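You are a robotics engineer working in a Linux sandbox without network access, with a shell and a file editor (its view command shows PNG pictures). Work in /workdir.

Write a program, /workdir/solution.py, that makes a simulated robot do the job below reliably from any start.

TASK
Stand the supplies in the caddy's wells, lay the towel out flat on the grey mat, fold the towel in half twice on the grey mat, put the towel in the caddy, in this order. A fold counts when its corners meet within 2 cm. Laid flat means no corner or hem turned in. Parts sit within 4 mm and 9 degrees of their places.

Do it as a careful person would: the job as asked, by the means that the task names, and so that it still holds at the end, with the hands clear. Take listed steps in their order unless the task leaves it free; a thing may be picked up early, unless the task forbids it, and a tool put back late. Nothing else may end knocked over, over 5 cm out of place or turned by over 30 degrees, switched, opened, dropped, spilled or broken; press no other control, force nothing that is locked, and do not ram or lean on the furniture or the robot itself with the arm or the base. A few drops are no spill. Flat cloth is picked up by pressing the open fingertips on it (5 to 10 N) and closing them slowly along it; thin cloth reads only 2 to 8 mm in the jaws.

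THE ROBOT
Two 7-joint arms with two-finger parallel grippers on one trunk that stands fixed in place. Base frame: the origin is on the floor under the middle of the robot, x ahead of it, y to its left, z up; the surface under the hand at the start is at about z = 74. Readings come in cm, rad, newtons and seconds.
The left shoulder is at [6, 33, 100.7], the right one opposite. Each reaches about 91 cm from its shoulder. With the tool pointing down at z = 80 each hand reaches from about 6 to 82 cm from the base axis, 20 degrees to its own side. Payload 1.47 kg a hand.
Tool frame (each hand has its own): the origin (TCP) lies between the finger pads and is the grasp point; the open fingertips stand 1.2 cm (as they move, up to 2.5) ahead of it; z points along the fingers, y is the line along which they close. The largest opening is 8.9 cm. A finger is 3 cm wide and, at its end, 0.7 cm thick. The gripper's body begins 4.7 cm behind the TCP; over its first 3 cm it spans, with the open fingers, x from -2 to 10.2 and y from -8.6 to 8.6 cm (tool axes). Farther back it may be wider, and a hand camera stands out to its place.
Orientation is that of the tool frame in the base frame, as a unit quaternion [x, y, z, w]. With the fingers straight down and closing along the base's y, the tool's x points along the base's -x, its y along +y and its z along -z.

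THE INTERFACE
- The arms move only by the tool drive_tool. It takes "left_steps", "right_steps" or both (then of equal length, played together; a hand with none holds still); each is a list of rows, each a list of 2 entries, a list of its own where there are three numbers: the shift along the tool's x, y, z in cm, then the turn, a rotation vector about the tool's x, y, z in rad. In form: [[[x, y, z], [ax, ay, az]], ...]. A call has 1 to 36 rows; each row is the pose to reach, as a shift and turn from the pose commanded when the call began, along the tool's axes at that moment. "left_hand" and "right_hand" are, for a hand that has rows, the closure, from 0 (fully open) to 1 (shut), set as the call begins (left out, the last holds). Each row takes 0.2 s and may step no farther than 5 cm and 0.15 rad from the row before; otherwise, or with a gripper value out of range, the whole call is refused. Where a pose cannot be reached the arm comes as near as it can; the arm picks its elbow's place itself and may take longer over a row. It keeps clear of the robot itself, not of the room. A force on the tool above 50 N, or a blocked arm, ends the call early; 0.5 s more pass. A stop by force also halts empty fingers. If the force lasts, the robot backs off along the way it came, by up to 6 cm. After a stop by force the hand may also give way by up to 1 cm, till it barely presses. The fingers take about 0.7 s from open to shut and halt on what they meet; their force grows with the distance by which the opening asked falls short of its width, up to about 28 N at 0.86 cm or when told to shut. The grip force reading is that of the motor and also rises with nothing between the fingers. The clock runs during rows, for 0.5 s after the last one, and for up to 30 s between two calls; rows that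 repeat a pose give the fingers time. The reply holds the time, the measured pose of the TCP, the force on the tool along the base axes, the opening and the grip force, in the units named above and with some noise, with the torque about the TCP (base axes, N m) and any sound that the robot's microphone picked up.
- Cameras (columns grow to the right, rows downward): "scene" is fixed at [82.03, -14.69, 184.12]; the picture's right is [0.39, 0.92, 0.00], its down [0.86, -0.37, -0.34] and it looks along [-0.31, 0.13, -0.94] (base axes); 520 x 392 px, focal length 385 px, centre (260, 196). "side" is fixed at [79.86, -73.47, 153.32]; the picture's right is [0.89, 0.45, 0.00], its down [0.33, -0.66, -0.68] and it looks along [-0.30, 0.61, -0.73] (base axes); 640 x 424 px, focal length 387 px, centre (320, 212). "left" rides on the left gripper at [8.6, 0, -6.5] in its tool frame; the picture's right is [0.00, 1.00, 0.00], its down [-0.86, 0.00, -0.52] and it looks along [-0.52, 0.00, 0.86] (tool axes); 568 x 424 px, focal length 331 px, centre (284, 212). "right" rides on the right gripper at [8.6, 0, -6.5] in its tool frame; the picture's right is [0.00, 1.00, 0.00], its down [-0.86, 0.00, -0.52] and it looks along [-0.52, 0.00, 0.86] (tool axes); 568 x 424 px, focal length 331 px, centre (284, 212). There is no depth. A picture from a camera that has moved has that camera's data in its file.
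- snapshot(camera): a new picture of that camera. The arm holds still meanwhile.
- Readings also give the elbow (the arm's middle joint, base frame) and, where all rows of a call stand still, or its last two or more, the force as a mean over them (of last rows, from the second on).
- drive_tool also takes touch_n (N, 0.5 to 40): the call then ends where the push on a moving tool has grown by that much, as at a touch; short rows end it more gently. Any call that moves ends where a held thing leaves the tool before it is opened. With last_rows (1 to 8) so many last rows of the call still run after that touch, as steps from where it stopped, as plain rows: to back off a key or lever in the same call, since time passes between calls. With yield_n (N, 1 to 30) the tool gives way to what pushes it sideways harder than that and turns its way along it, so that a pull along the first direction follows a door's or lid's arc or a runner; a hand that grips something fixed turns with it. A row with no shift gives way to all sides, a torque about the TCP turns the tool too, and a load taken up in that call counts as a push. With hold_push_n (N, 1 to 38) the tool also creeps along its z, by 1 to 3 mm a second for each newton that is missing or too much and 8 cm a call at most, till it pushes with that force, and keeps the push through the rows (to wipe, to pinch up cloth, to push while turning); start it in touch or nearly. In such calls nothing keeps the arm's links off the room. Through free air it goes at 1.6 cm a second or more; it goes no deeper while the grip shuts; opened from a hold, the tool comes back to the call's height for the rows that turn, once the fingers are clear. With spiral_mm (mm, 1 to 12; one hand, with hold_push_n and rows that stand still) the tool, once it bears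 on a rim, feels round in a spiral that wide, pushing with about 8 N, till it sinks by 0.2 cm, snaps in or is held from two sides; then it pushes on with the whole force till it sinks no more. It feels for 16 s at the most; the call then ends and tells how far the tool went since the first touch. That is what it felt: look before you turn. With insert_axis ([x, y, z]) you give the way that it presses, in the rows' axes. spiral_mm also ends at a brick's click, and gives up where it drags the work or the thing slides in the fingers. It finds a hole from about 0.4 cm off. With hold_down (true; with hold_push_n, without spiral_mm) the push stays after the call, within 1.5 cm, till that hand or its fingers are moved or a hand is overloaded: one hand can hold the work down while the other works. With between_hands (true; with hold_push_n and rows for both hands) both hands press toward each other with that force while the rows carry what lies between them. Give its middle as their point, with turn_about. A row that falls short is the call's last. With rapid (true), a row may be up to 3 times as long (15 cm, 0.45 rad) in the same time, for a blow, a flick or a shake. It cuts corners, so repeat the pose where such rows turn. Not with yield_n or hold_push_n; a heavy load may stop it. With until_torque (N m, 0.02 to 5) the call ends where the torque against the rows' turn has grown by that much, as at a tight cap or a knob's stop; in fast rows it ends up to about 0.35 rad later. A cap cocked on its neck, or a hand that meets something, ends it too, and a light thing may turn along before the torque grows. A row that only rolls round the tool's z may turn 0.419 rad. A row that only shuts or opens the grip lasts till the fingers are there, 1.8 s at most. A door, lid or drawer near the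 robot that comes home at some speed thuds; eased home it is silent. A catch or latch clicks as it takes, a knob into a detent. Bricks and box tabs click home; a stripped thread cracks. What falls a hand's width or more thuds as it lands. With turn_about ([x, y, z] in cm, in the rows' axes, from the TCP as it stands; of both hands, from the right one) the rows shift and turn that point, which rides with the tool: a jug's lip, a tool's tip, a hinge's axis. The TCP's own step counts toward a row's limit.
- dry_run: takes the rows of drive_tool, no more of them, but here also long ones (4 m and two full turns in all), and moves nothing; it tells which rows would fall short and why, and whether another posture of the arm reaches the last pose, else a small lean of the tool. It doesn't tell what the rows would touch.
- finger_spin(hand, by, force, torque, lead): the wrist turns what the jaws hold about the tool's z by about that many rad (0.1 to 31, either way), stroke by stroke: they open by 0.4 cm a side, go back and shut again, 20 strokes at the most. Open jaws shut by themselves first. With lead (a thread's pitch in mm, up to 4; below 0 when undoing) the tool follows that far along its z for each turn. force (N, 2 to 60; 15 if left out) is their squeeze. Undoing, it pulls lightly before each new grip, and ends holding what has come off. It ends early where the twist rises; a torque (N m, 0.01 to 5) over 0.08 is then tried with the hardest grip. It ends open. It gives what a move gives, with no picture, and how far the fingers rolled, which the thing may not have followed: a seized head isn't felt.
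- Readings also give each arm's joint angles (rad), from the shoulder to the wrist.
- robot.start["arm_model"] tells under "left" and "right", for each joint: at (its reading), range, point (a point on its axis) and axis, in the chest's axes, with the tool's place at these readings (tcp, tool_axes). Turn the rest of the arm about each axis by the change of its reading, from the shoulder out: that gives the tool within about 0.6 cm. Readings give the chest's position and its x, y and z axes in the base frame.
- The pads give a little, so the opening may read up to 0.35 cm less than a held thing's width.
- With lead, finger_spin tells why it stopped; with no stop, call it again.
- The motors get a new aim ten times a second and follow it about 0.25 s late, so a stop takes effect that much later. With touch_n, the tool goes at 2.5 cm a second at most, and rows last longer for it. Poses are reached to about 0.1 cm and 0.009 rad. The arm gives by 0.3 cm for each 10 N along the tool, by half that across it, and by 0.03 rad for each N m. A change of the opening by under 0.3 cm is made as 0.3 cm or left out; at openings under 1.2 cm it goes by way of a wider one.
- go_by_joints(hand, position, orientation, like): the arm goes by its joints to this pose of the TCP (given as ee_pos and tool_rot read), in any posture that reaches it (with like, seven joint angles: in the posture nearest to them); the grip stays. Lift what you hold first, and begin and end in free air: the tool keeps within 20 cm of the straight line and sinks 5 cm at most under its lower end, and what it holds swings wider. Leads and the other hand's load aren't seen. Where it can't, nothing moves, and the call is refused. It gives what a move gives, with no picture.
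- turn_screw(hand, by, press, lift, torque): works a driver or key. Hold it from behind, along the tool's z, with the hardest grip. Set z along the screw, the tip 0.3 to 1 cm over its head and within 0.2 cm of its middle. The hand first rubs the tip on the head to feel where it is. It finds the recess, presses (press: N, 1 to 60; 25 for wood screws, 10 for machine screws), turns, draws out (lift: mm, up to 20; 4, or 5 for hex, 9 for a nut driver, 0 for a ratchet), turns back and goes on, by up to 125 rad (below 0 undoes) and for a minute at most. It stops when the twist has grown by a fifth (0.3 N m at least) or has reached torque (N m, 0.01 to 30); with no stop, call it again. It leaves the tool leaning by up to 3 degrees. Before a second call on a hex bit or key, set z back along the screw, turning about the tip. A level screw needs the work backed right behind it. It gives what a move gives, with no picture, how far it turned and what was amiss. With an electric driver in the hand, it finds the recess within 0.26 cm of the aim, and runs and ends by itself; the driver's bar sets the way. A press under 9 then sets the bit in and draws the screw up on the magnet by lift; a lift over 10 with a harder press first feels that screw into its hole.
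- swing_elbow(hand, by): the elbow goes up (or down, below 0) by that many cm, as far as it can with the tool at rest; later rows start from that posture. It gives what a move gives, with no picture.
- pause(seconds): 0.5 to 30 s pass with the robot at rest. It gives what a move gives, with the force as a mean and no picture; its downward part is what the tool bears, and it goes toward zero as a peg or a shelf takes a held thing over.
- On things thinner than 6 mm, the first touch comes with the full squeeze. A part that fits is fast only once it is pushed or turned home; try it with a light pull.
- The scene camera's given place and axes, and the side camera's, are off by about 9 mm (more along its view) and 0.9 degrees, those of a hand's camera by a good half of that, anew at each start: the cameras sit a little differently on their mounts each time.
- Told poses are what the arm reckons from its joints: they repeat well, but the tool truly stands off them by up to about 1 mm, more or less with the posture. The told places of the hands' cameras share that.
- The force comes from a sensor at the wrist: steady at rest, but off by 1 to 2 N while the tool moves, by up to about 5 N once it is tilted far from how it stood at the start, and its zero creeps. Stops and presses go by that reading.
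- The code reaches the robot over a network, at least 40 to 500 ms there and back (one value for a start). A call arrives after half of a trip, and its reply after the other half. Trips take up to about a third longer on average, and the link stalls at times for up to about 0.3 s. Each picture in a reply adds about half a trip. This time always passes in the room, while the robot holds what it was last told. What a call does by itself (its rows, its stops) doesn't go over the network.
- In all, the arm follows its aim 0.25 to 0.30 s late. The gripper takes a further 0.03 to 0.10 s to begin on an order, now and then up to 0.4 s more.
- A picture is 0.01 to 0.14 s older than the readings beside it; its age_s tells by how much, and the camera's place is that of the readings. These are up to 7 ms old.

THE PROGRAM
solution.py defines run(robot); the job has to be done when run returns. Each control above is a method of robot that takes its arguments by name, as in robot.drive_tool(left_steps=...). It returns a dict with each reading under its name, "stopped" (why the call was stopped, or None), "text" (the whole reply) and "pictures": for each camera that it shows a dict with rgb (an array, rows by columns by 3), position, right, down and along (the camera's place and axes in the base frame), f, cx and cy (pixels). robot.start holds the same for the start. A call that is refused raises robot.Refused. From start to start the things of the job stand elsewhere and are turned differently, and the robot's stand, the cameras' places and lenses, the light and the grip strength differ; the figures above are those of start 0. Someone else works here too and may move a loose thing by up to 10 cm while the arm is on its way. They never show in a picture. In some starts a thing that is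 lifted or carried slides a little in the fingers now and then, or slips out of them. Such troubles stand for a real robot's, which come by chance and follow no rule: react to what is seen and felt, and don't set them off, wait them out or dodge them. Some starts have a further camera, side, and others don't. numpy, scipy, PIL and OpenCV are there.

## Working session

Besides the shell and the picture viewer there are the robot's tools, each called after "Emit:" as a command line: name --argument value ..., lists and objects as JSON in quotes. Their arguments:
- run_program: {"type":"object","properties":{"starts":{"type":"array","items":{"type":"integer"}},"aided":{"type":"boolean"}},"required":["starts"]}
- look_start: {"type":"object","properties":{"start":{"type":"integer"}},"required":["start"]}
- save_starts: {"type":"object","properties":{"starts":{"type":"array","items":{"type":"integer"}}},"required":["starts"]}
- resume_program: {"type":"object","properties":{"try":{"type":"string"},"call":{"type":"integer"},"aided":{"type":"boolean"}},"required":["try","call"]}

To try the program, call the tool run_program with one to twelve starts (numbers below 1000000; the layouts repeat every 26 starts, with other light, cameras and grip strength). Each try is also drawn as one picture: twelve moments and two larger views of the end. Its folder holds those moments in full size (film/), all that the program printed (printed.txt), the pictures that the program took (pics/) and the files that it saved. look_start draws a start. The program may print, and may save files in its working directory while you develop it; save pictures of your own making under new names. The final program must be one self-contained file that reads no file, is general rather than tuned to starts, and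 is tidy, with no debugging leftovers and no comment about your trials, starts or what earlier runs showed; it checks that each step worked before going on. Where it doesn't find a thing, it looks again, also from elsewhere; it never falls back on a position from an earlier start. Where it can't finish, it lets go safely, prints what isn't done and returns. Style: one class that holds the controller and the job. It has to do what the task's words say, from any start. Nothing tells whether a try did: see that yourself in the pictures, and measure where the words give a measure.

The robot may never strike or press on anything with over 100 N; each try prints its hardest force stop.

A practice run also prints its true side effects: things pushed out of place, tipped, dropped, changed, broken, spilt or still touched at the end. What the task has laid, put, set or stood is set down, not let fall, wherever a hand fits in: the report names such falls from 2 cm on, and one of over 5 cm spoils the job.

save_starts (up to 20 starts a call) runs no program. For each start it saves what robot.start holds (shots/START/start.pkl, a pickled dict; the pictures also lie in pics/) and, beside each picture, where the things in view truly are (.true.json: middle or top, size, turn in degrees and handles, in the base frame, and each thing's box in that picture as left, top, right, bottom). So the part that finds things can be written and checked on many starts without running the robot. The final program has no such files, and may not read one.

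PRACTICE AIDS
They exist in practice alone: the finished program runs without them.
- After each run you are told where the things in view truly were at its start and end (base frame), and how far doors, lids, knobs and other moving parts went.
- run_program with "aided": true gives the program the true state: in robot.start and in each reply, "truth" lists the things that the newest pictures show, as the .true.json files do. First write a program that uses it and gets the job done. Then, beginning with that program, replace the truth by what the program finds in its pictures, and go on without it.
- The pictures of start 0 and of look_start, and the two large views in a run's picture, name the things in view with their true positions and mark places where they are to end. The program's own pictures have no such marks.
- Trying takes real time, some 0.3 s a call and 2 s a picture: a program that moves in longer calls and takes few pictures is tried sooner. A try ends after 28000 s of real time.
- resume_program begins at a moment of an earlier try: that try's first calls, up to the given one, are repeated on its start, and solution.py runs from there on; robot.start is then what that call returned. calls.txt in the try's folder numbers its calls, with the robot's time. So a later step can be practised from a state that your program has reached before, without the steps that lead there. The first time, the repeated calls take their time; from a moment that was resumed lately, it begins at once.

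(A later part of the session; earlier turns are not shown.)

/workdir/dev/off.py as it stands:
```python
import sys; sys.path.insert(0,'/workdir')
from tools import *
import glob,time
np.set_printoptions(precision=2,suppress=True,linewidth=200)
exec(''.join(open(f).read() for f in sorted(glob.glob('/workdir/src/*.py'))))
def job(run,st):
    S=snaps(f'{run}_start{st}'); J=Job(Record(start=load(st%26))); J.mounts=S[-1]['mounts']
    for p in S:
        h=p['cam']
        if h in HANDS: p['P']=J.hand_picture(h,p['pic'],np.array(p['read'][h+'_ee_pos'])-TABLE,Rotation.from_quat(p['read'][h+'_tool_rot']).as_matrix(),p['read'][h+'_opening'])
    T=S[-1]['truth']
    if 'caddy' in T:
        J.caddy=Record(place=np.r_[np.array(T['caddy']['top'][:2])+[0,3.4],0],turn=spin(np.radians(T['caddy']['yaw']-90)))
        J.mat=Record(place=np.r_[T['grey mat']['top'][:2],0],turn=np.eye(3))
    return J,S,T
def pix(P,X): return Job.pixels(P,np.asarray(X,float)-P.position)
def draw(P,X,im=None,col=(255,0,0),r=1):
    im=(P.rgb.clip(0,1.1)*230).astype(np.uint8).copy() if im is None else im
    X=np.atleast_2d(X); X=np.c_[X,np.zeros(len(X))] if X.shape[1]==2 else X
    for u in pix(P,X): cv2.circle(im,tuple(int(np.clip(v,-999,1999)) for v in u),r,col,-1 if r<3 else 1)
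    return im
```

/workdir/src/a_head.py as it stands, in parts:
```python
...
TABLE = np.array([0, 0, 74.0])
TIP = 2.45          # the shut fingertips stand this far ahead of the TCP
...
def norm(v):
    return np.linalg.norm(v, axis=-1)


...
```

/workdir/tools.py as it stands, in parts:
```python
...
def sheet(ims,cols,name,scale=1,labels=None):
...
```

Emit:
run_program --starts '[78,79,80,81,83,84,85,87,88,91,92,95]' --aided true

```text
start 78: the program ran to its end; ended at 639 s after 331 calls; force stops 0; side effects: none; picture: runs/026_start78/film.png
truly, at the start (base frame, cm): receiver battery middle [64.0, 25.1, 76.8], turned 75.0 degrees; shaft oiler middle [28.4, 35.4, 78.1], turned 17.0 degrees; spares case middle [64.1, 32.2, 76.3], turned 20.0 degrees; grease pot middle [38.4, 31.7, 76.3], turned -125.0 degrees; cell tester middle [39.4, 38.0, 77.2], turned 135.0 degrees; towel middle [72.2, 8.9, 76.3], its own corners [[72.8, 16.6, 74.3], [65.0, 8.6, 74.4], [67.0, -4.0, 74.5], [77.6, 17.6, 76.1]], 23% lying open; grey mat top [49.0, -24.2, 74.0], turned 90.0 degrees; caddy top [39.5, 10.4, 74.4], turned 90.0 degrees; scrap tray middle [50.5, 51.0, 75.5], turned -90.0 degrees; knurled nut middle [33.5, 51.0, 74.9], turned -90.0 degrees; chipped propeller middle [33.5, 58.0, 75.3], turned -90.0 degrees; knurled nut middle [33.5, 65.0, 74.9], turned -90.0 degrees; pond caddy middle [39.5, 13.8, 75.5], turned -90.0 degrees; leaflet middle [75.4, 68.0, 87.3], turned -90.0 degrees; spinner nut middle [33.5, 71.0, 75.2], turned -90.0 degrees
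truly, at the end (base frame, cm): receiver battery middle [64.0, 25.1, 76.8], turned 75.0 degrees; shaft oiler middle [28.4, 35.4, 78.1], turned 17.0 degrees; spares case middle [64.1, 32.2, 76.3], turned 20.0 degrees; grease pot middle [38.4, 31.7, 76.3], turned -125.0 degrees; cell tester middle [39.4, 38.0, 77.2], turned 135.0 degrees; towel middle [54.9, -10.5, 75.7], its own corners [[60.5, -1.3, 75.7], [60.9, -0.9, 74.8], [61.1, -1.3, 74.3], [56.2, -3.7, 74.3]], 24% lying open; grey mat top [49.0, -24.2, 74.0], turned 90.0 degrees; caddy top [39.5, 10.4, 74.4], turned 90.0 degrees; pond caddy middle [39.5, 13.8, 75.5], turned -90.0 degrees; knurled nut middle [33.5, 51.0, 74.9], turned -90.0 degrees; spinner nut middle [33.5, 71.0, 75.2], turned -90.0 degrees
23n L h1 h8 A 99f T 98f T 100f t=307 [ 0.5 -0.7] 
 f1 0.2,0.7 -0.4,1.3 ok o0.44 | f2 0.2,0.7 0.0,1.1 0.2,-0.3 z2.0 R1.4 ok 
  [10 0.38] o0.88 z [22. 22. 22. 25.] o0.8 > -4.1,2.5 -4.8,3.5 -2.9,1.9 z2.1 R5.9 a347 [19.6 16.2 18.9 16.8] [ 0.4 -0.8] DROP401 27n L L h5 h3 S 100f t=544 [1.  2.6] 
 f1 0.5,-0.1 0.0,0.8 ok o0.52 | f2 0.5,-0.1 0.5,0.3 0.1,-0.8 z2.3 R1.2 ok 
  [3.5 0.27] o0.88 z [28. 30. 30. 31.] o0.84 > 4.9,2.4 4.7,2.8 4.3,2.4 z1.7 R5.5 a314 [19.1 16.4 17.3 14.9] [-0.1  0.1] DROP639 {}

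start 79: the program ran to its end; ended at 698 s after 354 calls; force stops 0; side effects: none; picture: runs/026_start79/film.png
truly, at the start (base frame, cm): receiver battery middle [60.5, 32.3, 76.8], turned -85.0 degrees; shaft oiler middle [35.2, 39.1, 78.1], turned -74.0 degrees; spares case middle [61.9, 38.7, 76.3], turned -8.0 degrees; grease pot middle [75.1, 31.0, 76.3], turned -99.0 degrees; cell tester middle [70.9, 36.9, 77.2], turned -9.0 degrees; towel middle [72.4, 15.0, 76.4], its own corners [[72.1, 23.0, 74.4], [65.9, 15.5, 74.8], [69.3, 2.2, 74.4], [78.0, 24.0, 76.2]], 22% lying open; grey mat top [54.0, -19.2, 74.0], turned 90.0 degrees; caddy top [44.5, 15.4, 74.4], turned 90.0 degrees; pond caddy middle [44.5, 18.8, 75.5], turned -90.0 degrees; knurled nut middle [38.5, 56.0, 74.9], turned -90.0 degrees
truly, at the end (base frame, cm): receiver battery middle [60.5, 32.3, 76.8], turned -85.0 degrees; shaft oiler middle [35.2, 39.1, 78.1], turned -74.0 degrees; spares case middle [61.9, 38.7, 76.3], turned -8.0 degrees; grease pot middle [75.1, 31.0, 76.3], turned -99.0 degrees; cell tester middle [70.9, 36.9, 77.2], turned -9.0 degrees; towel middle [59.0, -8.2, 75.8], its own corners [[66.3, -3.2, 74.3], [66.6, 1.4, 74.3], [66.5, -5.8, 74.3], [63.7, -9.1, 74.8]], 23% lying open; grey mat top [54.0, -19.2, 74.0], turned 90.0 degrees; caddy top [44.5, 15.4, 74.4], turned 90.0 degrees; knurled nut middle [38.5, 56.0, 74.9], turned -90.0 degrees; pond caddy middle [44.5, 18.8, 75.5], turned -90.0 degrees; chipped propeller middle [38.5, 63.0, 75.3], turned -90.0 degrees
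22n L h5 h1 S 84n T 98n A 100f t=304 [-0.1  1.2] 
 f1 -0.1,0.8 -0.9,0.9 ok o0.44 | f2 -0.1,0.7 -1.2,1.3 -0.4,-0.9 z2.3 R2.3 BAD DROP372 27n L L h5 h4 A 97n T 100f t=601 [0.8 0.9] 
 f1 0.1,0.8 -0.9,1.1 ok o0.52 | f2 0.1,0.8 -1.0,0.8 0.0,-0.4 z2.3 R1.6 ok 
  [10 0.38] o0.76 z [ 3. 17. 22. 25.] o0.76 > -2.8,-3.3 -0.2,2.6 0.1,7.2 z0.8 R10.9 a297 [19.4 16.5 17.  13.9] [-0.1 -0.4] DROP698 {}

start 80: the program ran to its end; ended at 696 s after 358 calls; force stops 0; side effects: none; picture: runs/026_start80/film.png
truly, at the start (base frame, cm): receiver battery middle [75.9, 39.2, 76.8], turned -83.0 degrees; shaft oiler middle [67.6, 34.8, 78.1], turned -96.0 degrees; spares case middle [47.7, 38.1, 76.3], turned -75.0 degrees; grease pot middle [33.8, 40.3, 76.3], turned 155.0 degrees; cell tester middle [57.7, 42.9, 77.2], turned 2.0 degrees; towel middle [73.2, 16.4, 76.4], its own corners [[77.3, 22.9, 74.3], [66.5, 19.3, 74.4], [63.7, 6.2, 74.5], [80.6, 22.1, 76.0]], 22% lying open; grey mat top [54.0, -19.2, 74.0], turned 90.0 degrees; caddy top [44.5, 15.4, 74.4], turned 90.0 degrees; pond caddy middle [44.5, 18.8, 75.5], turned -90.0 degrees; knurled nut middle [38.5, 56.0, 74.9], turned -90.0 degrees
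truly, at the end (base frame, cm): receiver battery middle [75.9, 39.2, 76.8], turned -83.0 degrees; shaft oiler middle [67.6, 34.8, 78.1], turned -96.0 degrees; spares case middle [47.7, 38.1, 76.3], turned -75.0 degrees; grease pot middle [33.8, 40.3, 76.3], turned 155.0 degrees; cell tester middle [57.7, 42.9, 77.2], turned 2.0 degrees; towel middle [58.5, -11.1, 75.7], its own corners [[65.8, -0.5, 75.6], [65.6, 0.6, 74.9], [65.0, 0.5, 74.3], [55.1, -7.5, 74.3]], 24% lying open; grey mat top [54.0, -19.2, 74.0], turned 90.0 degrees; caddy top [44.5, 15.4, 74.4], turned 90.0 degrees; knurled nut middle [38.5, 56.0, 74.9], turned -90.0 degrees; chipped propeller middle [38.5, 63.0, 75.3], turned -90.0 degrees; pond caddy middle [44.5, 18.8, 75.5], turned -90.0 degrees; knurled nut middle [38.5, 70.0, 74.9], turned -90.0 degrees; spinner nut middle [38.5, 76.0, 75.2], turned -90.0 degrees
22n L h5 h1 S 95n T 100f t=240 [ 0.3 -0.2] 
 f1 -0.1,0.4 0.3,0.7 ok o0.48 | f2 -0.1,0.4 0.3,0.4 -0.1,-0.2 z2.0 R0.7 ok 
  [10 0.27] o0.68 z [ 3. 18. 21. 24.] o0.68 > 3.1,-1.5 3.2,0.7 4.0,0.4 z0.6 R4.0 a293 [19.3 16.1 13.2 16.4] [ 0.8 -1.2] DROP336 22n L L h7 h2 S 96n T 99f T 99f t=601 [ 0.1 -1.5] 
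 f1 0.1,0.5 0.0,1.1 ok o0.43 | f2 0.1,0.6 0.0,0.6 -0.2,-0.7 z2.1 R1.3 ok 
  [3.5 0.38] o0.76 z [ 0. 28. 30. 30.] o0.72 > 9.9,8.0 10.5,8.1 10.7,7.0 z1.6 R13.3 a313 [19.6 15.  21.4  8.7] [-0.1 -0.5] DROP696 {}

start 81: the program ran to its end; ended at 761 s after 387 calls; force stops 0; side effects: none; picture: runs/026_start81/film.png
truly, at the start (base frame, cm): receiver battery middle [68.0, 26.0, 76.8], turned 37.0 degrees; shaft oiler middle [28.8, 32.8, 78.1], turned -5.0 degrees; spares case middle [60.2, 26.7, 76.3], turned 13.0 degrees; grease pot middle [34.9, 33.8, 76.3], turned 33.0 degrees; cell tester middle [55.5, 31.6, 77.2], turned -177.0 degrees; towel middle [73.0, 11.2, 76.3], its own corners [[76.7, 17.7, 74.3], [66.3, 13.9, 74.4], [63.4, 1.2, 74.5], [81.3, 17.3, 76.4]], 23% lying open; grey mat top [49.0, -24.2, 74.0], turned 90.0 degrees; caddy top [39.5, 10.4, 74.4], turned 90.0 degrees; pond caddy middle [39.5, 13.8, 75.5], turned -90.0 degrees; knurled nut middle [33.5, 51.0, 74.9], turned -90.0 degrees
truly, at the end (base frame, cm): receiver battery middle [68.0, 26.0, 76.8], turned 37.0 degrees; shaft oiler middle [28.8, 32.8, 78.1], turned -5.0 degrees; spares case middle [60.2, 26.7, 76.3], turned 13.0 degrees; grease pot middle [34.9, 33.8, 76.3], turned 33.0 degrees; cell tester middle [55.5, 31.6, 77.2], turned -177.0 degrees; towel middle [55.6, -13.7, 75.6], its own corners [[60.5, -3.2, 75.0], [60.6, -3.9, 76.2], [61.0, -4.9, 74.3], [60.6, -3.3, 74.4]], 23% lying open; grey mat top [49.0, -24.2, 74.0], turned 90.0 degrees; caddy top [39.5, 10.4, 74.4], turned 90.0 degrees; chipped propeller middle [33.5, 58.0, 75.3], turned -90.0 degrees; knurled nut middle [33.5, 51.0, 74.9], turned -90.0 degrees; pond caddy middle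 [39.5, 13.8, 75.5], turned -90.0 degrees
23n L L w0 DROP188 40n L h5 h2 S 100f t=323 [ 1.7 -0.2] 
 f1 -0.5,0.7 -0.3,1.1 ok o0.43 | f2 -0.4,0.8 -0.5,0.9 0.0,-0.5 z2.5 R1.5 ok 
  [6.5 0.27] o0.84 z [26. 27. 28. 29.] o0.76 > 1.5,0.8 1.6,0.9 3.1,-0.3 z2.5 R3.1 a313 [19.6 16.4 15.2 16.3] [0.5 1. ] 
  [10 0.27] o0.49 o0.57 o0.57 c!r FAIL DROP466 23n L L h5 h4 A 100f t=642 [0.5 0.2] 
 f1 -0.2,0.6 -0.1,1.5 ok o0.27 o0.68 | f2 -0.2,0.5 -0.6,0.5 -0.8,-0.5 z2.5 R1.2 ok 
  [3.5 0.38] o0.84 z [28. 29. 30. 30.] o0.76 > -0.4,1.6 -0.5,1.7 -0.4,1.0 z2.2 R1.8 a298 [19.3 15.9 16.8 14.4] [ 0.9 -0.3] 
  [6.5 0.38] TIME {}

start 83: the program ran to its end; ended at 761 s after 371 calls; force stops 1, the hardest at 50 N; side effects: pc towel is still touched; picture: runs/026_start83/film.png
truly, at the start (base frame, cm): receiver battery middle [66.0, 37.4, 76.8], turned -122.0 degrees; shaft oiler middle [55.4, 36.6, 78.1], turned -3.0 degrees; spares case middle [75.8, 36.1, 76.3], turned -61.0 degrees; grease pot middle [38.9, 42.7, 76.3], turned -134.0 degrees; cell tester middle [58.3, 46.6, 77.2], turned -137.0 degrees; towel middle [66.3, 13.8, 76.4], its own corners [[70.7, 19.5, 74.3], [59.7, 17.2, 74.4], [55.3, 4.7, 74.6], [74.3, 19.0, 75.9]], 23% lying open; grey mat top [49.0, -14.2, 74.0], turned 90.0 degrees; caddy top [39.5, 20.4, 74.4], turned 90.0 degrees; pond caddy middle [39.5, 23.8, 75.5], turned -90.0 degrees; knurled nut middle [33.5, 61.0, 74.9], turned -90.0 degrees; scrap tray middle [50.5, 61.0, 75.5], turned -90.0 degrees
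truly, at the end (base frame, cm): receiver battery middle [66.0, 37.4, 76.8], turned -122.0 degrees; shaft oiler middle [55.4, 36.6, 78.1], turned -3.0 degrees; spares case middle [75.8, 36.1, 76.3], turned -61.0 degrees; grease pot middle [38.9, 42.7, 76.3], turned -134.0 degrees; cell tester middle [58.3, 46.6, 77.2], turned -137.0 degrees; towel middle [60.6, -1.1, 96.5], its own corners [[55.4, 6.9, 85.3], [49.8, 16.6, 100.5], [58.9, -15.6, 85.6], [76.3, -16.6, 104.1]], 32% lying open; grey mat top [49.0, -14.2, 74.0], turned 90.0 degrees; caddy top [39.5, 20.4, 74.4], turned 90.0 degrees; pond caddy middle [39.5, 23.8, 75.5], turned -90.0 degrees
23n L h3 h1 S 87n L h2 h2 S 99f t=299 [ 1.7 -0.6] 
 f1 -0.4,0.8 -0.3,1.1 ok o0.51 | f2 -0.3,0.8 -0.6,0.8 -0.1,-0.5 z2.1 R1.4 ok 
  [3.5 0.38] o0.45 o0.77 z [ 1. 28. 29. 32.] o0.77 > 14.7,5.7 14.6,5.7 15.9,6.3 z1.8 R17.1 a317 [11.1 11.6 25.3 17.7] [-4.7 -2.6] DROP410 25n L h1 h1 S 72n L L L DROP639 53n L L L TIME {'FORCE': 1}

start 84: the program ran to its end; ended at 763 s after 414 calls; force stops 0; side effects: pc towel is still touched; picture: runs/026_start84/film.png
truly, at the start (base frame, cm): receiver battery middle [61.1, 63.7, 76.8], turned 93.0 degrees; shaft oiler middle [29.2, 62.3, 78.1], turned 75.0 degrees; spares case middle [67.1, 55.6, 76.3], turned 89.0 degrees; grease pot middle [47.3, 63.9, 76.3], turned 146.0 degrees; cell tester middle [24.2, 64.7, 77.2], turned 109.0 degrees; towel middle [64.2, 38.4, 76.3], its own corners [[65.7, 46.1, 74.3], [57.0, 38.9, 74.4], [58.0, 26.4, 74.4], [70.5, 46.6, 76.8]], 23% lying open; grey mat top [49.0, 5.8, 74.0], turned 90.0 degrees; caddy top [39.5, 40.4, 74.4], turned 90.0 degrees; teal t-shirt middle [47.6, -28.2, 76.6], its own corners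 (two of the hem, then the upper outer ends) [[42.5, -38.5, 74.2], [40.8, -21.2, 74.7], [46.5, -24.1, 74.1], [47.2, -32.8, 74.1]], the middle of its top edge [48.9, -21.3, 75.1], 22% lying open; knurled nut middle [33.5, 81.0, 74.9], turned -90.0 degrees
truly, at the end (base frame, cm): receiver battery middle [61.1, 63.7, 76.8], turned 93.0 degrees; shaft oiler middle [29.2, 62.3, 78.1], turned 75.0 degrees; spares case middle [67.1, 55.6, 76.3], turned 89.0 degrees; grease pot middle [47.3, 63.9, 76.3], turned 146.0 degrees; cell tester middle [24.2, 64.7, 77.2], turned 109.0 degrees; towel middle [53.1, 20.1, 75.9], its own corners [[61.3, 27.0, 74.7], [60.6, 26.6, 77.1], [60.1, 26.8, 77.5], [60.0, 24.4, 79.5]], 19% lying open; caddy top [39.5, 40.4, 74.4], turned 90.0 degrees; pond caddy middle [39.5, 43.8, 75.5], turned -90.0 degrees; folded teal t-shirt middle [45.0, -54.7, 77.1], turned -89.0 degrees; teal t-shirt middle [47.6, -28.2, 76.6], its own corners (two of the hem, then the upper outer ends) [[42.5, -38.5, 74.2], [40.8, -21.2, 74.7], [46.5, -24.1, 74.1], [47.2, -32.8, 74.1]], the middle of its top edge [48.9, -21.3, 75.1], 22% lying open
23n L h1 h12 A 98f t=179 [0.8 1.9] 
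 f1 -0.2,0.2 -0.6,0.7 ok o0.53 | f2 -0.3,0.2 -1.5,0.4 -0.3,-1.1 z2.0 R1.9 ok 
  [6.5 0.27] o0.88 z [26. 27. 28. 29.] o0.84 > 0.2,0.6 -0.5,0.7 1.5,-0.8 z2.5 R2.5 a318 [18.6 16.7 16.  16.6] [0.2 0.2] 
  [10 0.27] o0.49 o1.01 z [21. 22. 22. 24.] o0.94 > -1.4,1.9 -2.0,2.3 -0.2,1.1 z2.4 R3.0 a297 [18.1 16.6 15.  16.3] [-1.7  0.8] 
  [3.5 0.38] o1.36 z [28. 30. 29. 30.] o1.33 > 0.6,0.8 0.0,1.0 1.9,-0.1 z1.8 R2.2 a301 [18.6 16.4 14.  16.7] [ 0.1 -0.5] 
  [6.5 0.38] o0.49 o1.01 z [27. 28. 28. 30.] o1.01 > 0.3,0.8 -0.4,1.2 1.3,1.0 z1.5 R1.7 a307 [18.7 16.5 15.6 16.7] [-1.3 -1.2] 
  [10 0.38] o0.32 o1.01 z [21. 22. 23. 25.] o0.94 > 0.8,1.6 0.3,1.9 1.6,2.0 z1.4 R2.6 a291 [17.2 16.3 14.6 16.3] [-1.5  0.4] 
  [3.5 0.27] o0.49 o0.8 z [ 1. 30. 30. 32.] o0.77 > 0.6,8.8 0.0,9.2 2.2,9.1 z1.7 R9.4 a325 [19.4 10.7 22.5 16.2] [-2.1 -2.4] DROP484 24n L h3 h6 S 100f T 100f t=646 [ 0.3 -0.3] 
 f1 0.6,-0.1 0.1,0.8 ok o0.45 | f2 0.6,0.0 0.1,0.3 0.4,-1.0 z2.0 R1.3 ok 
  [6.5 0.27] o0.88 z [26. 28. 28. 30.] o0.8 > -0.7,1.1 -1.0,1.4 0.6,0.1 z3.0 R2.1 a331 [18.6 16.6 18.1 16.6] [-0.6  0.3] 
  [10 0.27] o0.77 z [23. 24. 24. 26.] o0.73 TIME {}

start 85: the program ran to its end; ended at 613 s after 315 calls; force stops 0; side effects: none; picture: runs/026_start85/film.png
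truly, at the start (base frame, cm): receiver battery middle [57.0, 22.2, 76.8], turned -72.0 degrees; shaft oiler middle [34.0, 35.7, 78.1], turned -135.0 degrees; spares case middle [58.0, 32.8, 76.3], turned 22.0 degrees; grease pot middle [43.8, 34.8, 76.3], turned -130.0 degrees; cell tester middle [67.5, 32.3, 77.2], turned -138.0 degrees; towel middle [63.7, 4.8, 76.4], its own corners [[64.8, 12.0, 74.3], [56.4, 5.0, 74.4], [58.0, -8.3, 74.3], [69.1, 13.3, 77.1]], 24% lying open; grey mat top [49.0, -24.2, 74.0], turned 90.0 degrees; caddy top [39.5, 10.4, 74.4], turned 90.0 degrees; pond caddy middle [39.5, 13.8, 75.5], turned -90.0 degrees; knurled nut middle [33.5, 51.0, 74.9], turned -90.0 degrees; scrap tray middle [50.5, 51.0, 75.5], turned -90.0 degrees
truly, at the end (base frame, cm): receiver battery middle [57.0, 22.2, 76.8], turned -72.0 degrees; shaft oiler middle [34.0, 35.7, 78.1], turned -135.0 degrees; spares case middle [58.0, 32.8, 76.3], turned 22.0 degrees; grease pot middle [43.8, 34.8, 76.3], turned -130.0 degrees; cell tester middle [67.5, 32.3, 77.2], turned -138.0 degrees; towel middle [54.2, -12.9, 75.7], its own corners [[60.8, -3.3, 74.9], [62.0, -4.9, 74.9], [57.8, -5.2, 74.3], [60.9, -3.5, 74.3]], 24% lying open; grey mat top [49.0, -24.2, 74.0], turned 90.0 degrees; caddy top [39.5, 10.4, 74.4], turned 90.0 degrees; chipped propeller middle [33.5, 58.0, 75.3], turned -90.0 degrees; knurled nut middle [33.5, 51.0, 74.9], turned -90.0 degrees; knurled nut middle [33.5, 65.0, 74.9], turned -90.0 degrees; pond caddy middle [39.5, 13.8, 75.5], turned -90.0 degrees; spinner nut middle [33.5, 71.0, 75.2], turned -90.0 degrees
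24n L h1 h7 A 100f t=211 [0.5 1.4] 
 f1 0.6,1.0 -0.1,1.4 ok o0.36 | f2 0.5,0.9 -0.2,1.4 0.4,-0.6 z1.9 R2.1 ok 
  [3.5 0.38] o0.72 z [ 1. 28. 29. 30.] o0.67 > 12.7,5.4 12.3,5.9 14.0,4.5 z1.5 R14.7 a310 [10.   8.8 23.4 22.8] [-2.8 -3.9] DROP307 25n L L h7 h2 A 98n T 99f t=517 [-0.2  0.3] 
 f1 0.5,0.7 0.4,0.9 ok o0.48 | f2 0.5,0.7 0.3,0.9 0.2,-0.1 z2.0 R1.0 ok 
  [6.5 0.38] o0.89 z [26. 27. 28. 29.] o0.77 > 3.1,1.7 3.0,1.9 4.2,0.3 z0.9 R4.2 a329 [19.3 16.2 18.5 14.6] [-0.6  0.5] DROP613 {}

start 87: the program ran to its end; ended at 657 s after 343 calls; force stops 0; side effects: none; picture: runs/026_start87/film.png
truly, at the start (base frame, cm): receiver battery middle [52.9, 34.2, 76.8], turned 76.0 degrees; shaft oiler middle [32.2, 34.0, 78.1], turned -173.0 degrees; spares case middle [65.9, 34.5, 76.3], turned 146.0 degrees; grease pot middle [43.2, 35.3, 76.3], turned -96.0 degrees; cell tester middle [65.8, 25.4, 77.2], turned -43.0 degrees; towel middle [63.2, 8.2, 76.3], its own corners [[65.1, 15.5, 74.3], [56.0, 9.0, 74.4], [57.0, -4.5, 74.4], [69.4, 16.1, 76.4]], 23% lying open; grey mat top [49.0, -24.2, 74.0], turned 90.0 degrees; caddy top [39.5, 10.4, 74.4], turned 90.0 degrees; pond caddy middle [39.5, 13.8, 75.5], turned -90.0 degrees; knurled nut middle [33.5, 51.0, 74.9], turned -90.0 degrees
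truly, at the end (base frame, cm): receiver battery middle [52.9, 34.2, 76.8], turned 76.0 degrees; shaft oiler middle [32.2, 34.0, 78.1], turned -173.0 degrees; spares case middle [65.9, 34.5, 76.3], turned 146.0 degrees; grease pot middle [43.2, 35.3, 76.3], turned -96.0 degrees; cell tester middle [65.8, 25.4, 77.2], turned -43.0 degrees; towel middle [55.4, -14.8, 75.9], its own corners [[61.8, -4.1, 74.9], [62.5, -4.6, 75.3], [54.0, -8.9, 74.3], [61.6, -3.9, 74.3]], 23% lying open; grey mat top [49.0, -24.2, 74.0], turned 90.0 degrees; caddy top [39.5, 10.4, 74.4], turned 90.0 degrees; chipped propeller middle [33.5, 58.0, 75.3], turned -90.0 degrees; knurled nut middle [33.5, 51.0, 74.9], turned -90.0 degrees; pond caddy middle [39.5, 13.8, 75.5], turned -90.0 degrees
23n L h2 h1 S 100n T 100f t=236 [-0.1  1.4] 
 f1 0.1,0.6 0.5,1.5 ok o0.33 o0.73 | f2 0.1,0.7 0.0,0.7 -0.7,0.3 z2.1 R0.9 ok 
  [6.5 0.27] o0.99 z [26. 27. 28. 30.] o0.97 > 0.8,1.2 1.1,1.0 2.1,0.1 z1.7 R2.1 a307 [19.5 16.  16.2 15.7] [-0.1  0.7] 
  [10 0.27] o0.73 z [ 3. 15. 19. 20.] o0.68 > -1.4,6.6 2.0,11.5 2.8,13.9 z1.6 R14.2 a277 [14.3 15.9 15.1 16.5] [-2.4 -2.3] DROP374 21n L L h7 h5 A 100f t=554 [ 0.7 -0.3] 
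 f1 -0.6,0.5 -0.2,1.3 ok o0.44 | f2 -0.6,0.5 -0.2,-0.3 -0.2,-1.2 z2.0 R1.7 ok 
  [3.5 0.38] o0.73 z [ 0. 28. 29. 31.] o0.68 > 7.6,5.0 7.8,4.8 8.5,4.3 z1.3 R9.5 a293 [16.1 14.2 13.1 19. ] [ 0.  -1.5] DROP657 {}

start 88: the program ran to its end; ended at 751 s after 391 calls; force stops 0; side effects: none; picture: runs/026_start88/film.png
truly, at the start (base frame, cm): receiver battery middle [35.4, 32.9, 76.8], turned -148.0 degrees; shaft oiler middle [25.8, 31.6, 78.1], turned -174.0 degrees; spares case middle [45.1, 36.1, 76.3], turned 6.0 degrees; grease pot middle [74.2, 25.5, 76.3], turned 61.0 degrees; cell tester middle [62.0, 33.9, 77.2], turned 144.0 degrees; towel middle [66.1, 9.0, 76.3], its own corners [[70.4, 15.6, 74.3], [59.7, 12.0, 74.4], [56.1, -0.6, 74.4], [73.6, 14.8, 77.0]], 23% lying open; grey mat top [49.0, -24.2, 74.0], turned 90.0 degrees; caddy top [39.5, 10.4, 74.4], turned 90.0 degrees; pond caddy middle [39.5, 13.8, 75.5], turned -90.0 degrees; scrap tray middle [50.5, 51.0, 75.5], turned -90.0 degrees; knurled nut middle [33.5, 51.0, 74.9], turned -90.0 degrees; chipped propeller middle [33.5, 58.0, 75.3], turned -90.0 degrees; knurled nut middle [33.5, 65.0, 74.9], turned -90.0 degrees
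truly, at the end (base frame, cm): receiver battery middle [35.4, 32.9, 76.8], turned -148.0 degrees; shaft oiler middle [25.8, 31.6, 78.1], turned -174.0 degrees; spares case middle [45.1, 36.1, 76.3], turned 6.0 degrees; grease pot middle [74.2, 25.5, 76.3], turned 61.0 degrees; cell tester middle [62.0, 33.9, 77.2], turned 144.0 degrees; towel middle [52.1, -14.1, 75.6], its own corners [[58.7, -4.4, 77.0], [58.4, -2.7, 74.3], [59.0, -6.7, 74.3], [55.5, -8.3, 74.3]], 25% lying open; grey mat top [49.0, -24.2, 74.0], turned 90.0 degrees; caddy top [39.5, 10.4, 74.4], turned 90.0 degrees; chipped propeller middle [33.5, 58.0, 75.3], turned -90.0 degrees; knurled nut middle [33.5, 51.0, 74.9], turned -90.0 degrees; knurled nut middle [33.5, 65.0, 74.9], turned -90.0 degrees; pond caddy middle [39.5, 13.8, 75.5], turned -90.0 degrees; spinner nut middle [33.5, 71.0, 75.2], turned -90.0 degrees
23n L h5 h1 S 94n T 99n A 100f T 99f t=348 [0.7 1.8] 
 f1 0.3,1.1 -0.2,1.2 ok o0.54 | f2 0.3,1.0 0.0,1.3 0.1,0.1 z2.0 R1.3 BAD DROP415 27n L L h5 h3 S 99f T 100f t=612 [0.3 0.1] 
 f1 0.1,0.4 0.5,0.8 ok o0.31 o0.68 | f2 0.2,0.3 -0.3,1.7 -2.1,-0.4 z3.2 R2.8 ok 
  [3.5 0.38] o0.75 z [28. 29. 30. 29.] o0.71 > 0.1,1.0 -0.2,2.6 -0.3,0.8 z2.1 R2.6 a272 [18.8 15.1 13.6 15.3] [-0.4  1.2] 
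  [6.5 0.38] o0.61 z [ 0. 27. 27. 28.] o0.51 > 3.5,1.6 2.9,5.6 3.2,3.9 z3.0 R6.3 a317 [19.  16.5 16.2 15.6] [-1.  -1.6] DROP751 {}

start 91: the program ran to its end; ended at 760 s after 385 calls; force stops 0; side effects: none; picture: runs/026_start91/film.png
truly, at the start (base frame, cm): receiver battery middle [73.6, 62.5, 76.8], turned -60.0 degrees; shaft oiler middle [46.3, 71.8, 78.1], turned 27.0 degrees; spares case middle [64.6, 73.1, 76.3], turned -6.0 degrees; grease pot middle [30.2, 72.4, 76.3], turned 103.0 degrees; cell tester middle [59.7, 66.3, 77.2], turned -99.0 degrees; towel middle [71.1, 46.9, 76.4], its own corners [[73.5, 54.2, 74.3], [63.9, 48.2, 74.4], [63.7, 35.4, 74.4], [78.1, 54.1, 76.5]], 23% lying open; grey mat top [49.0, 15.8, 74.0], turned 90.0 degrees; caddy top [39.5, 50.4, 74.4], turned 90.0 degrees; teal t-shirt middle [47.6, -18.3, 76.6], its own corners (two of the hem, then the upper outer ends) [[42.4, -28.5, 74.2], [40.8, -11.2, 74.7], [46.5, -14.2, 74.1], [47.2, -22.8, 74.1]], the middle of its top edge [48.9, -11.3, 75.1], 22% lying open; knurled nut middle [33.5, 91.0, 74.9], turned -90.0 degrees
truly, at the end (base frame, cm): receiver battery middle [73.6, 62.5, 76.8], turned -60.0 degrees; shaft oiler middle [46.3, 71.8, 78.1], turned 27.0 degrees; spares case middle [64.6, 73.1, 76.3], turned -6.0 degrees; grease pot middle [30.2, 72.4, 76.3], turned 103.0 degrees; cell tester middle [59.7, 66.3, 77.2], turned -99.0 degrees; towel middle [47.3, 25.6, 76.2], its own corners [[51.9, 31.9, 74.4], [49.5, 36.5, 74.3], [51.5, 34.2, 74.8], [51.2, 35.6, 75.2]], 20% lying open; grey mat top [49.0, 15.8, 74.0], turned 90.0 degrees; caddy top [39.5, 50.4, 74.4], turned 90.0 degrees; pond caddy middle [39.5, 53.8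, 75.5], turned -90.0 degrees; folded teal t-shirt middle [45.0, -44.7, 77.1], turned -89.0 degrees; folded teal t-shirt middle [46.0, -44.3, 75.0], turned -91.0 degrees
23n L h1 h7 A 100f t=185 [0.4 1.5] 
 f1 -0.5,0.7 -0.4,0.8 ok o0.39 | f2 -0.5,0.7 -0.6,0.5 0.0,-0.8 z2.2 R1.6 ok 
  [6.5 0.27] o0.81 z [26. 28. 28. 30.] o0.76 > -1.2,3.5 -1.4,3.5 0.0,2.2 z3.1 R3.8 a319 [18.9 16.4 16.8 16.4] [-0.2  1. ] 
  [10 0.27] o0.45 o0.73 z [ 2.  1. 21. 25.] o0.67 > -2.2,3.3 0.6,-2.9 0.2,1.7 z0.9 R6.8 a310 [18.7 13.5 18.1 16.8] [-5.3 -2.6] DROP330 25n L L h4 h6 S 100f T 100f t=529 [0.1 0.5] 
 f1 0.2,1.0 0.6,1.3 ok o0.48 | f2 0.2,1.0 0.2,0.4 -0.5,0.0 z2.7 R1.2 ok 
  [3.5 0.38] o0.84 z [28. 29. 30. 31.] o0.76 > -0.1,1.7 -0.1,1.7 -0.4,1.4 z2.6 R1.7 a291 [19.2 14.8 15.4 15.8] [-0.5  1.7] 
  [6.5 0.38] o0.92 z [27. 27. 28. 28.] o0.92 > -0.1,2.0 -0.6,2.3 -0.5,1.8 z1.9 R2.4 a268 [18.  15.1 12.  16.4] [-1.6  0.3] 
  [10 0.38] o0.59 z [ 4.  1. 20. 20.] o0.45 > -2.8,1.7 -1.7,-0.6 -1.2,0.0 z2.8 R3.3 a291 [20.3 10.9 16.4 15.4] [-0.1 -1.3] 
  [3.5 0.27] o0.67 z [29. 28. 28. 30.] o0.53 > -2.3,1.5 -1.2,-1.0 -0.8,0.1 z2.1 R2.7 a273 [17.9 12.2 12.8 16.1] [-2.3  0.1] 
  [6.5 0.27] o0.92 z [24. 24. 26. 28.] o0.92 > -2.4,4.6 -0.4,2.3 -0.7,3.7 z1.2 R5.2 a267 [16.6 12.7 14.2 15.8] [-1.5 -0.9] DROP760 {}

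start 92: the program ran to its end; ended at 557 s after 274 calls; force stops 0; side effects: none; picture: runs/026_start92/film.png
truly, at the start (base frame, cm): receiver battery middle [39.8, 29.8, 76.8], turned 80.0 degrees; shaft oiler middle [34.3, 27.9, 78.1], turned -37.0 degrees; spares case middle [63.1, 26.0, 76.3], turned 53.0 degrees; grease pot middle [54.1, 27.2, 76.3], turned 168.0 degrees; cell tester middle [73.8, 23.0, 77.2], turned -68.0 degrees; towel middle [66.8, 7.5, 76.4], its own corners [[68.0, 14.7, 74.3], [59.5, 7.6, 74.4], [60.8, -5.0, 74.4], [72.8, 15.9, 76.4]], 23% lying open; grey mat top [54.0, -29.2, 74.0], turned 90.0 degrees; caddy top [44.5, 5.4, 74.4], turned 90.0 degrees; knurled nut middle [38.5, 46.0, 74.9], turned -90.0 degrees; pond caddy middle [44.5, 8.8, 75.5], turned -90.0 degrees; chipped propeller middle [38.5, 53.0, 75.3], turned -90.0 degrees; scrap tray middle [55.5, 46.0, 75.5], turned -90.0 degrees
truly, at the end (base frame, cm): receiver battery middle [39.8, 29.8, 76.8], turned 80.0 degrees; shaft oiler middle [34.3, 27.9, 78.1], turned -37.0 degrees; spares case middle [63.1, 26.0, 76.3], turned 53.0 degrees; grease pot middle [54.1, 27.2, 76.3], turned 168.0 degrees; cell tester middle [73.8, 23.0, 77.2], turned -68.0 degrees; towel middle [59.1, -18.0, 75.9], its own corners [[60.7, -8.1, 74.3], [64.2, -7.7, 76.5], [64.8, -8.0, 74.6], [61.9, -9.7, 74.3]], 23% lying open; grey mat top [54.0, -29.2, 74.0], turned 90.0 degrees; caddy top [44.5, 5.4, 74.4], turned 90.0 degrees; pond caddy middle [44.5, 8.8, 75.5], turned -90.0 degrees; chipped propeller middle [38.5, 53.0, 75.3], turned -90.0 degrees; knurled nut middle [38.5, 60.0, 74.9], turned -90.0 degrees; spinner nut middle [38.5, 66.0, 75.2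], turned -90.0 degrees; knurled nut middle [38.5, 46.0, 74.9], turned -90.0 degrees
23n L h6 h1 S 71n L L h1 h1 S 84n T 100f t=415 [0.4 2.2] 
 f1 -0.1,0.2 0.0,0.7 ok o0.48 | f2 0.0,0.2 -0.1,0.3 0.1,-0.6 z2.2 R0.9 ok 
  [10 0.27] o0.75 z [21. 20. 21. 24.] o0.63 > -3.2,1.9 -2.8,2.0 -1.5,1.2 z3.0 R3.7 a332 [19.5 16.3 19.9 16.3] [ 0.1 -0.3] 
  [3.5 0.38] o0.36 o0.72 z [30. 28. 28. 31.] o0.69 > -2.9,-1.7 -4.1,-0.1 -0.6,0.3 z2.5 R4.1 a308 [16.9 16.7 18.9 13.3] [-1.  -0.9] DROP557 {}

start 95: the program ran to its end; ended at 594 s after 290 calls; force stops 0; side effects: none; picture: runs/026_start95/film.png
truly, at the start (base frame, cm): receiver battery middle [34.8, 77.3, 76.8], turned -58.0 degrees; shaft oiler middle [25.4, 77.6, 78.1], turned 58.0 degrees; spares case middle [27.4, 84.1, 76.3], turned -122.0 degrees; grease pot middle [44.6, 78.5, 76.3], turned 81.0 degrees; cell tester middle [76.6, 65.1, 77.2], turned -142.0 degrees; towel middle [71.1, 51.2, 76.3], its own corners [[68.9, 59.3, 74.3], [64.1, 48.9, 74.4], [70.7, 37.2, 74.4], [74.1, 61.2, 76.2]], 23% lying open; grey mat top [49.0, 20.8, 74.0], turned 90.0 degrees; caddy top [39.5, 55.4, 74.4], turned 90.0 degrees; teal t-shirt middle [47.6, -13.2, 76.6], its own corners (two of the hem, then the upper outer ends) [[42.5, -23.5, 74.2], [40.8, -6.2, 74.7], [46.5, -9.1, 74.1], [47.2, -17.8, 74.1]], the middle of its top edge [48.9, -6.3, 75.1], 22% lying open
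truly, at the end (base frame, cm): receiver battery middle [34.8, 77.3, 76.8], turned -58.0 degrees; shaft oiler middle [25.4, 77.6, 78.1], turned 58.0 degrees; spares case middle [27.4, 84.1, 76.3], turned -122.0 degrees; grease pot middle [44.6, 78.5, 76.3], turned 81.0 degrees; cell tester middle [76.6, 65.1, 77.2], turned -142.0 degrees; towel middle [59.0, 28.9, 75.8], its own corners [[66.7, 37.3, 74.3], [66.1, 33.8, 74.3], [67.3, 36.8, 76.1], [66.3, 38.2, 74.8]], 24% lying open; grey mat top [49.0, 20.8, 74.0], turned 90.0 degrees; caddy top [39.5, 55.4, 74.4], turned 90.0 degrees; pond caddy middle [39.5, 58.8, 75.5], turned -90.0 degrees; folded teal t-shirt middle [45.0, -39.7, 77.1], turned -89.0 degrees; folded teal t-shirt middle [46.0, -39.3, 75.0], turned -91.0 degrees
23n L w0 DROP137 32n L L w0 DROP254 40n L L w0 DROP376 43n L h2 h1 S 100f t=498 [2.4 0.6] 
 f1 -0.5,0.3 -0.7,0.7 ok o0.52 | f2 -0.5,0.4 -0.8,0.9 -0.9,-0.3 z2.4 R1.2 ok 
  [3.5 0.38] o0.75 z [28. 28. 29. 30.] o0.72 > 0.6,3.5 0.2,4.4 1.2,3.0 z2.1 R4.4 a315 [19.  15.5 16.3 16.9] [ 0.9 -0.9] DROP594 {}
```

```bash
cd /workdir && cat > dev/t17.py <<'E'
exec(open('/workdir/dev/off.py').read())
ims=[];lab=[]
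run=sys.argv[1]
for d in sorted(glob.glob(f'/workdir/runs/{run}_start*')):
    st=int(d.split('start')[1]); J,S,T=job(run,st)
    for i,p in enumerate(S):
        if p['tag']=='stow/look_at_caddy' and S[i-1]['tag'].endswith('stow'):
            h=S[i-1]['cam']; r=S[i-1]['read']; ax=Rotation.from_quat(r[h+'_tool_rot']).as_matrix()
            g=next(q for q in S[i::-1] if q['tag'].endswith('take_stack')); G=np.array(g['truth']['towel']['own_corners']); o=np.argsort(G[:,2])
            H=((np.array(S[i-1]['truth']['towel']['own_corners'])-r[h+'_ee_pos'])@ax-[0,0,TIP])[o]
            C=(np.array(p['truth']['towel']['own_corners'])-TABLE)[o]; R=norm(C[:,None,:2]-C[:,:2]).max()
            u=np.array([[.707,-.707,0],[.707,.707,0],[0,0,1]]); u0=np.array([[.707,.707,0],[-.707,.707,0]])
            f=lambda M:' '.join(','.join(f'{x:.1f}' for x in m) for m in M)
            print(st,'pre',f((G[o][1:]-G[o][0])@u0.T),'| held',f(H*[1,1,-1]),'| bin',f((C-[*C[0,:2],0])@u.T),f'R{R:.1f}')
            P=p['P']; im=draw(P,C,r=3); c=pix(P,C.mean(0)).astype(int); im=np.pad(im,((100,100),(100,100),(0,0))); ims.append(im[c[1]+50:c[1]+190,c[0]+10:c[0]+190]); lab.append(f'{st} {R:.1f}')
sheet(ims,6,'v/a.png',1.2,lab)
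E
python3 dev/t17.py 025
```

```text
54 pre 0.4,0.4 0.6,0.0 -0.1,-0.7 | held 2.1,0.0,0.4 2.3,-0.4,0.8 2.8,0.0,2.5 1.9,0.6,2.2 | bin 0.0,0.0,1.1 0.5,0.5,1.9 1.3,0.0,2.8 0.8,-1.2,3.2 R1.7
54 pre -0.1,0.6 -0.2,0.8 -0.8,-0.6 | held 1.9,0.2,1.1 1.8,-0.0,1.0 1.8,-0.2,2.5 0.8,0.3,3.9 | bin 0.0,0.0,1.1 -0.1,0.4,1.7 0.8,2.0,2.2 0.3,2.1,3.8 R2.2
55 pre 0.9,0.2 1.2,-0.9 0.4,-1.3 | held 1.3,-0.4,0.6 2.2,-0.4,1.2 2.0,0.1,2.0 1.3,0.4,2.4 | bin 0.0,0.0,1.1 1.1,-0.1,1.6 1.4,-0.7,2.1 1.1,-1.1,2.7 R1.6
57 pre 0.1,0.2 0.1,-0.4 -0.7,-1.1 | held 2.0,-0.2,0.2 2.1,-0.3,1.0 2.2,-0.1,1.8 1.2,0.3,2.1 | bin 0.0,0.0,1.5 0.1,1.1,2.2 0.6,-0.6,2.4 -0.2,-1.5,2.1 R2.6
57 pre 0.1,-0.6 -0.1,-0.2 -0.8,-2.0 | held 1.7,0.1,0.9 1.7,0.1,2.0 1.0,-0.2,2.3 0.6,0.1,2.6 | bin 0.0,0.0,0.7 0.1,0.2,1.2 -0.4,0.4,1.8 -0.5,-0.8,2.3 R1.1
59 pre 0.3,-0.1 -0.0,-1.0 -0.8,-2.0 | held 1.9,-0.4,-0.2 2.3,-0.0,2.7 1.4,0.3,2.6 1.0,0.5,1.7 | bin 0.0,0.0,1.2 1.1,0.3,2.7 0.5,-0.4,3.1 -0.1,-1.8,3.6 R2.5
59 pre 0.2,1.1 -0.6,0.6 -0.9,-0.9 | held 1.6,0.2,1.5 1.8,-0.2,1.5 1.1,-0.3,2.1 -0.1,0.1,3.9 | bin 0.0,0.0,0.7 0.1,0.7,1.1 -0.2,1.8,1.6 -0.6,0.8,2.7 R1.8
62 pre 0.8,0.5 1.1,-0.2 0.1,-0.6 | held 0.6,-0.1,1.5 1.3,-0.2,2.1 1.3,-0.2,3.6 0.6,0.2,3.7 | bin 0.0,0.0,1.4 0.5,-0.4,2.6 1.0,-1.0,3.5 0.6,-0.7,4.2 R1.4
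62 pre 0.4,0.4 0.4,-0.3 -0.1,-0.8 | held 1.2,-0.2,0.6 1.2,-0.2,1.6 1.0,-0.1,3.8 0.7,0.3,2.7 | bin 0.0,0.0,0.7 0.1,0.3,1.3 0.7,0.7,1.9 0.6,-0.4,2.0 R1.1
63 pre 0.2,0.4 -0.0,0.3 -0.7,-1.3 | held 1.7,0.8,-0.9 2.1,-0.3,0.8 1.7,0.1,2.3 1.3,0.4,1.8 | bin 0.0,0.0,0.7 -0.1,0.3,1.3 0.3,-0.7,3.0 -0.2,-2.3,2.2 R2.6
63 pre 0.1,0.8 -0.2,-0.2 -0.9,-1.1 | held 1.4,0.1,1.7 1.3,-0.2,2.0 0.9,0.0,3.6 -0.0,0.3,3.4 | bin 0.0,0.0,0.7 0.0,0.0,1.4 0.0,0.0,2.1 -0.4,-0.8,2.4 R0.9
65 pre -0.1,0.6 -0.3,0.6 -1.3,-0.5 | held 1.5,0.2,1.2 1.5,-0.1,1.7 1.4,-0.1,3.7 -0.0,0.2,4.1 | bin 0.0,0.0,0.9 -0.0,0.3,1.5 0.4,1.1,2.6 -0.2,0.5,3.7 R1.1
65 pre 0.1,0.2 0.1,0.3 -1.5,-0.6 | held 1.6,-0.1,0.7 1.8,-0.2,1.7 2.0,0.1,2.7 -0.4,0.3,4.9 | bin 0.0,0.0,0.7 0.8,0.6,1.8 1.1,1.2,2.2 0.1,1.1,3.8 R1.6
66 pre 0.1,0.5 -1.0,-0.1 -1.3,-1.6 | held 2.7,0.0,-1.0 2.2,-0.1,0.9 1.2,0.0,2.4 0.9,0.3,1.7 | bin 0.0,0.0,0.8 0.6,-1.0,1.7 0.1,-0.8,3.2 -0.1,-2.5,2.5 R2.5
66 pre 0.5,-0.2 -0.6,-0.9 -0.7,-2.0 | held 2.0,-0.3,0.3 2.3,0.2,0.9 0.6,-0.1,2.6 0.8,0.3,1.5 | bin 0.0,0.0,0.7 0.2,2.2,0.7 -0.8,2.5,1.9 -0.5,0.5,1.6 R2.6
76 pre 0.1,0.8 -0.1,0.2 -1.1,-1.0 | held 1.9,0.1,1.9 1.6,-0.2,2.3 1.1,-0.3,4.6 -0.2,0.3,4.4 | bin 0.0,0.0,0.9 0.0,0.3,1.5 0.6,1.2,2.1 -0.3,1.0,3.2 R1.4
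```

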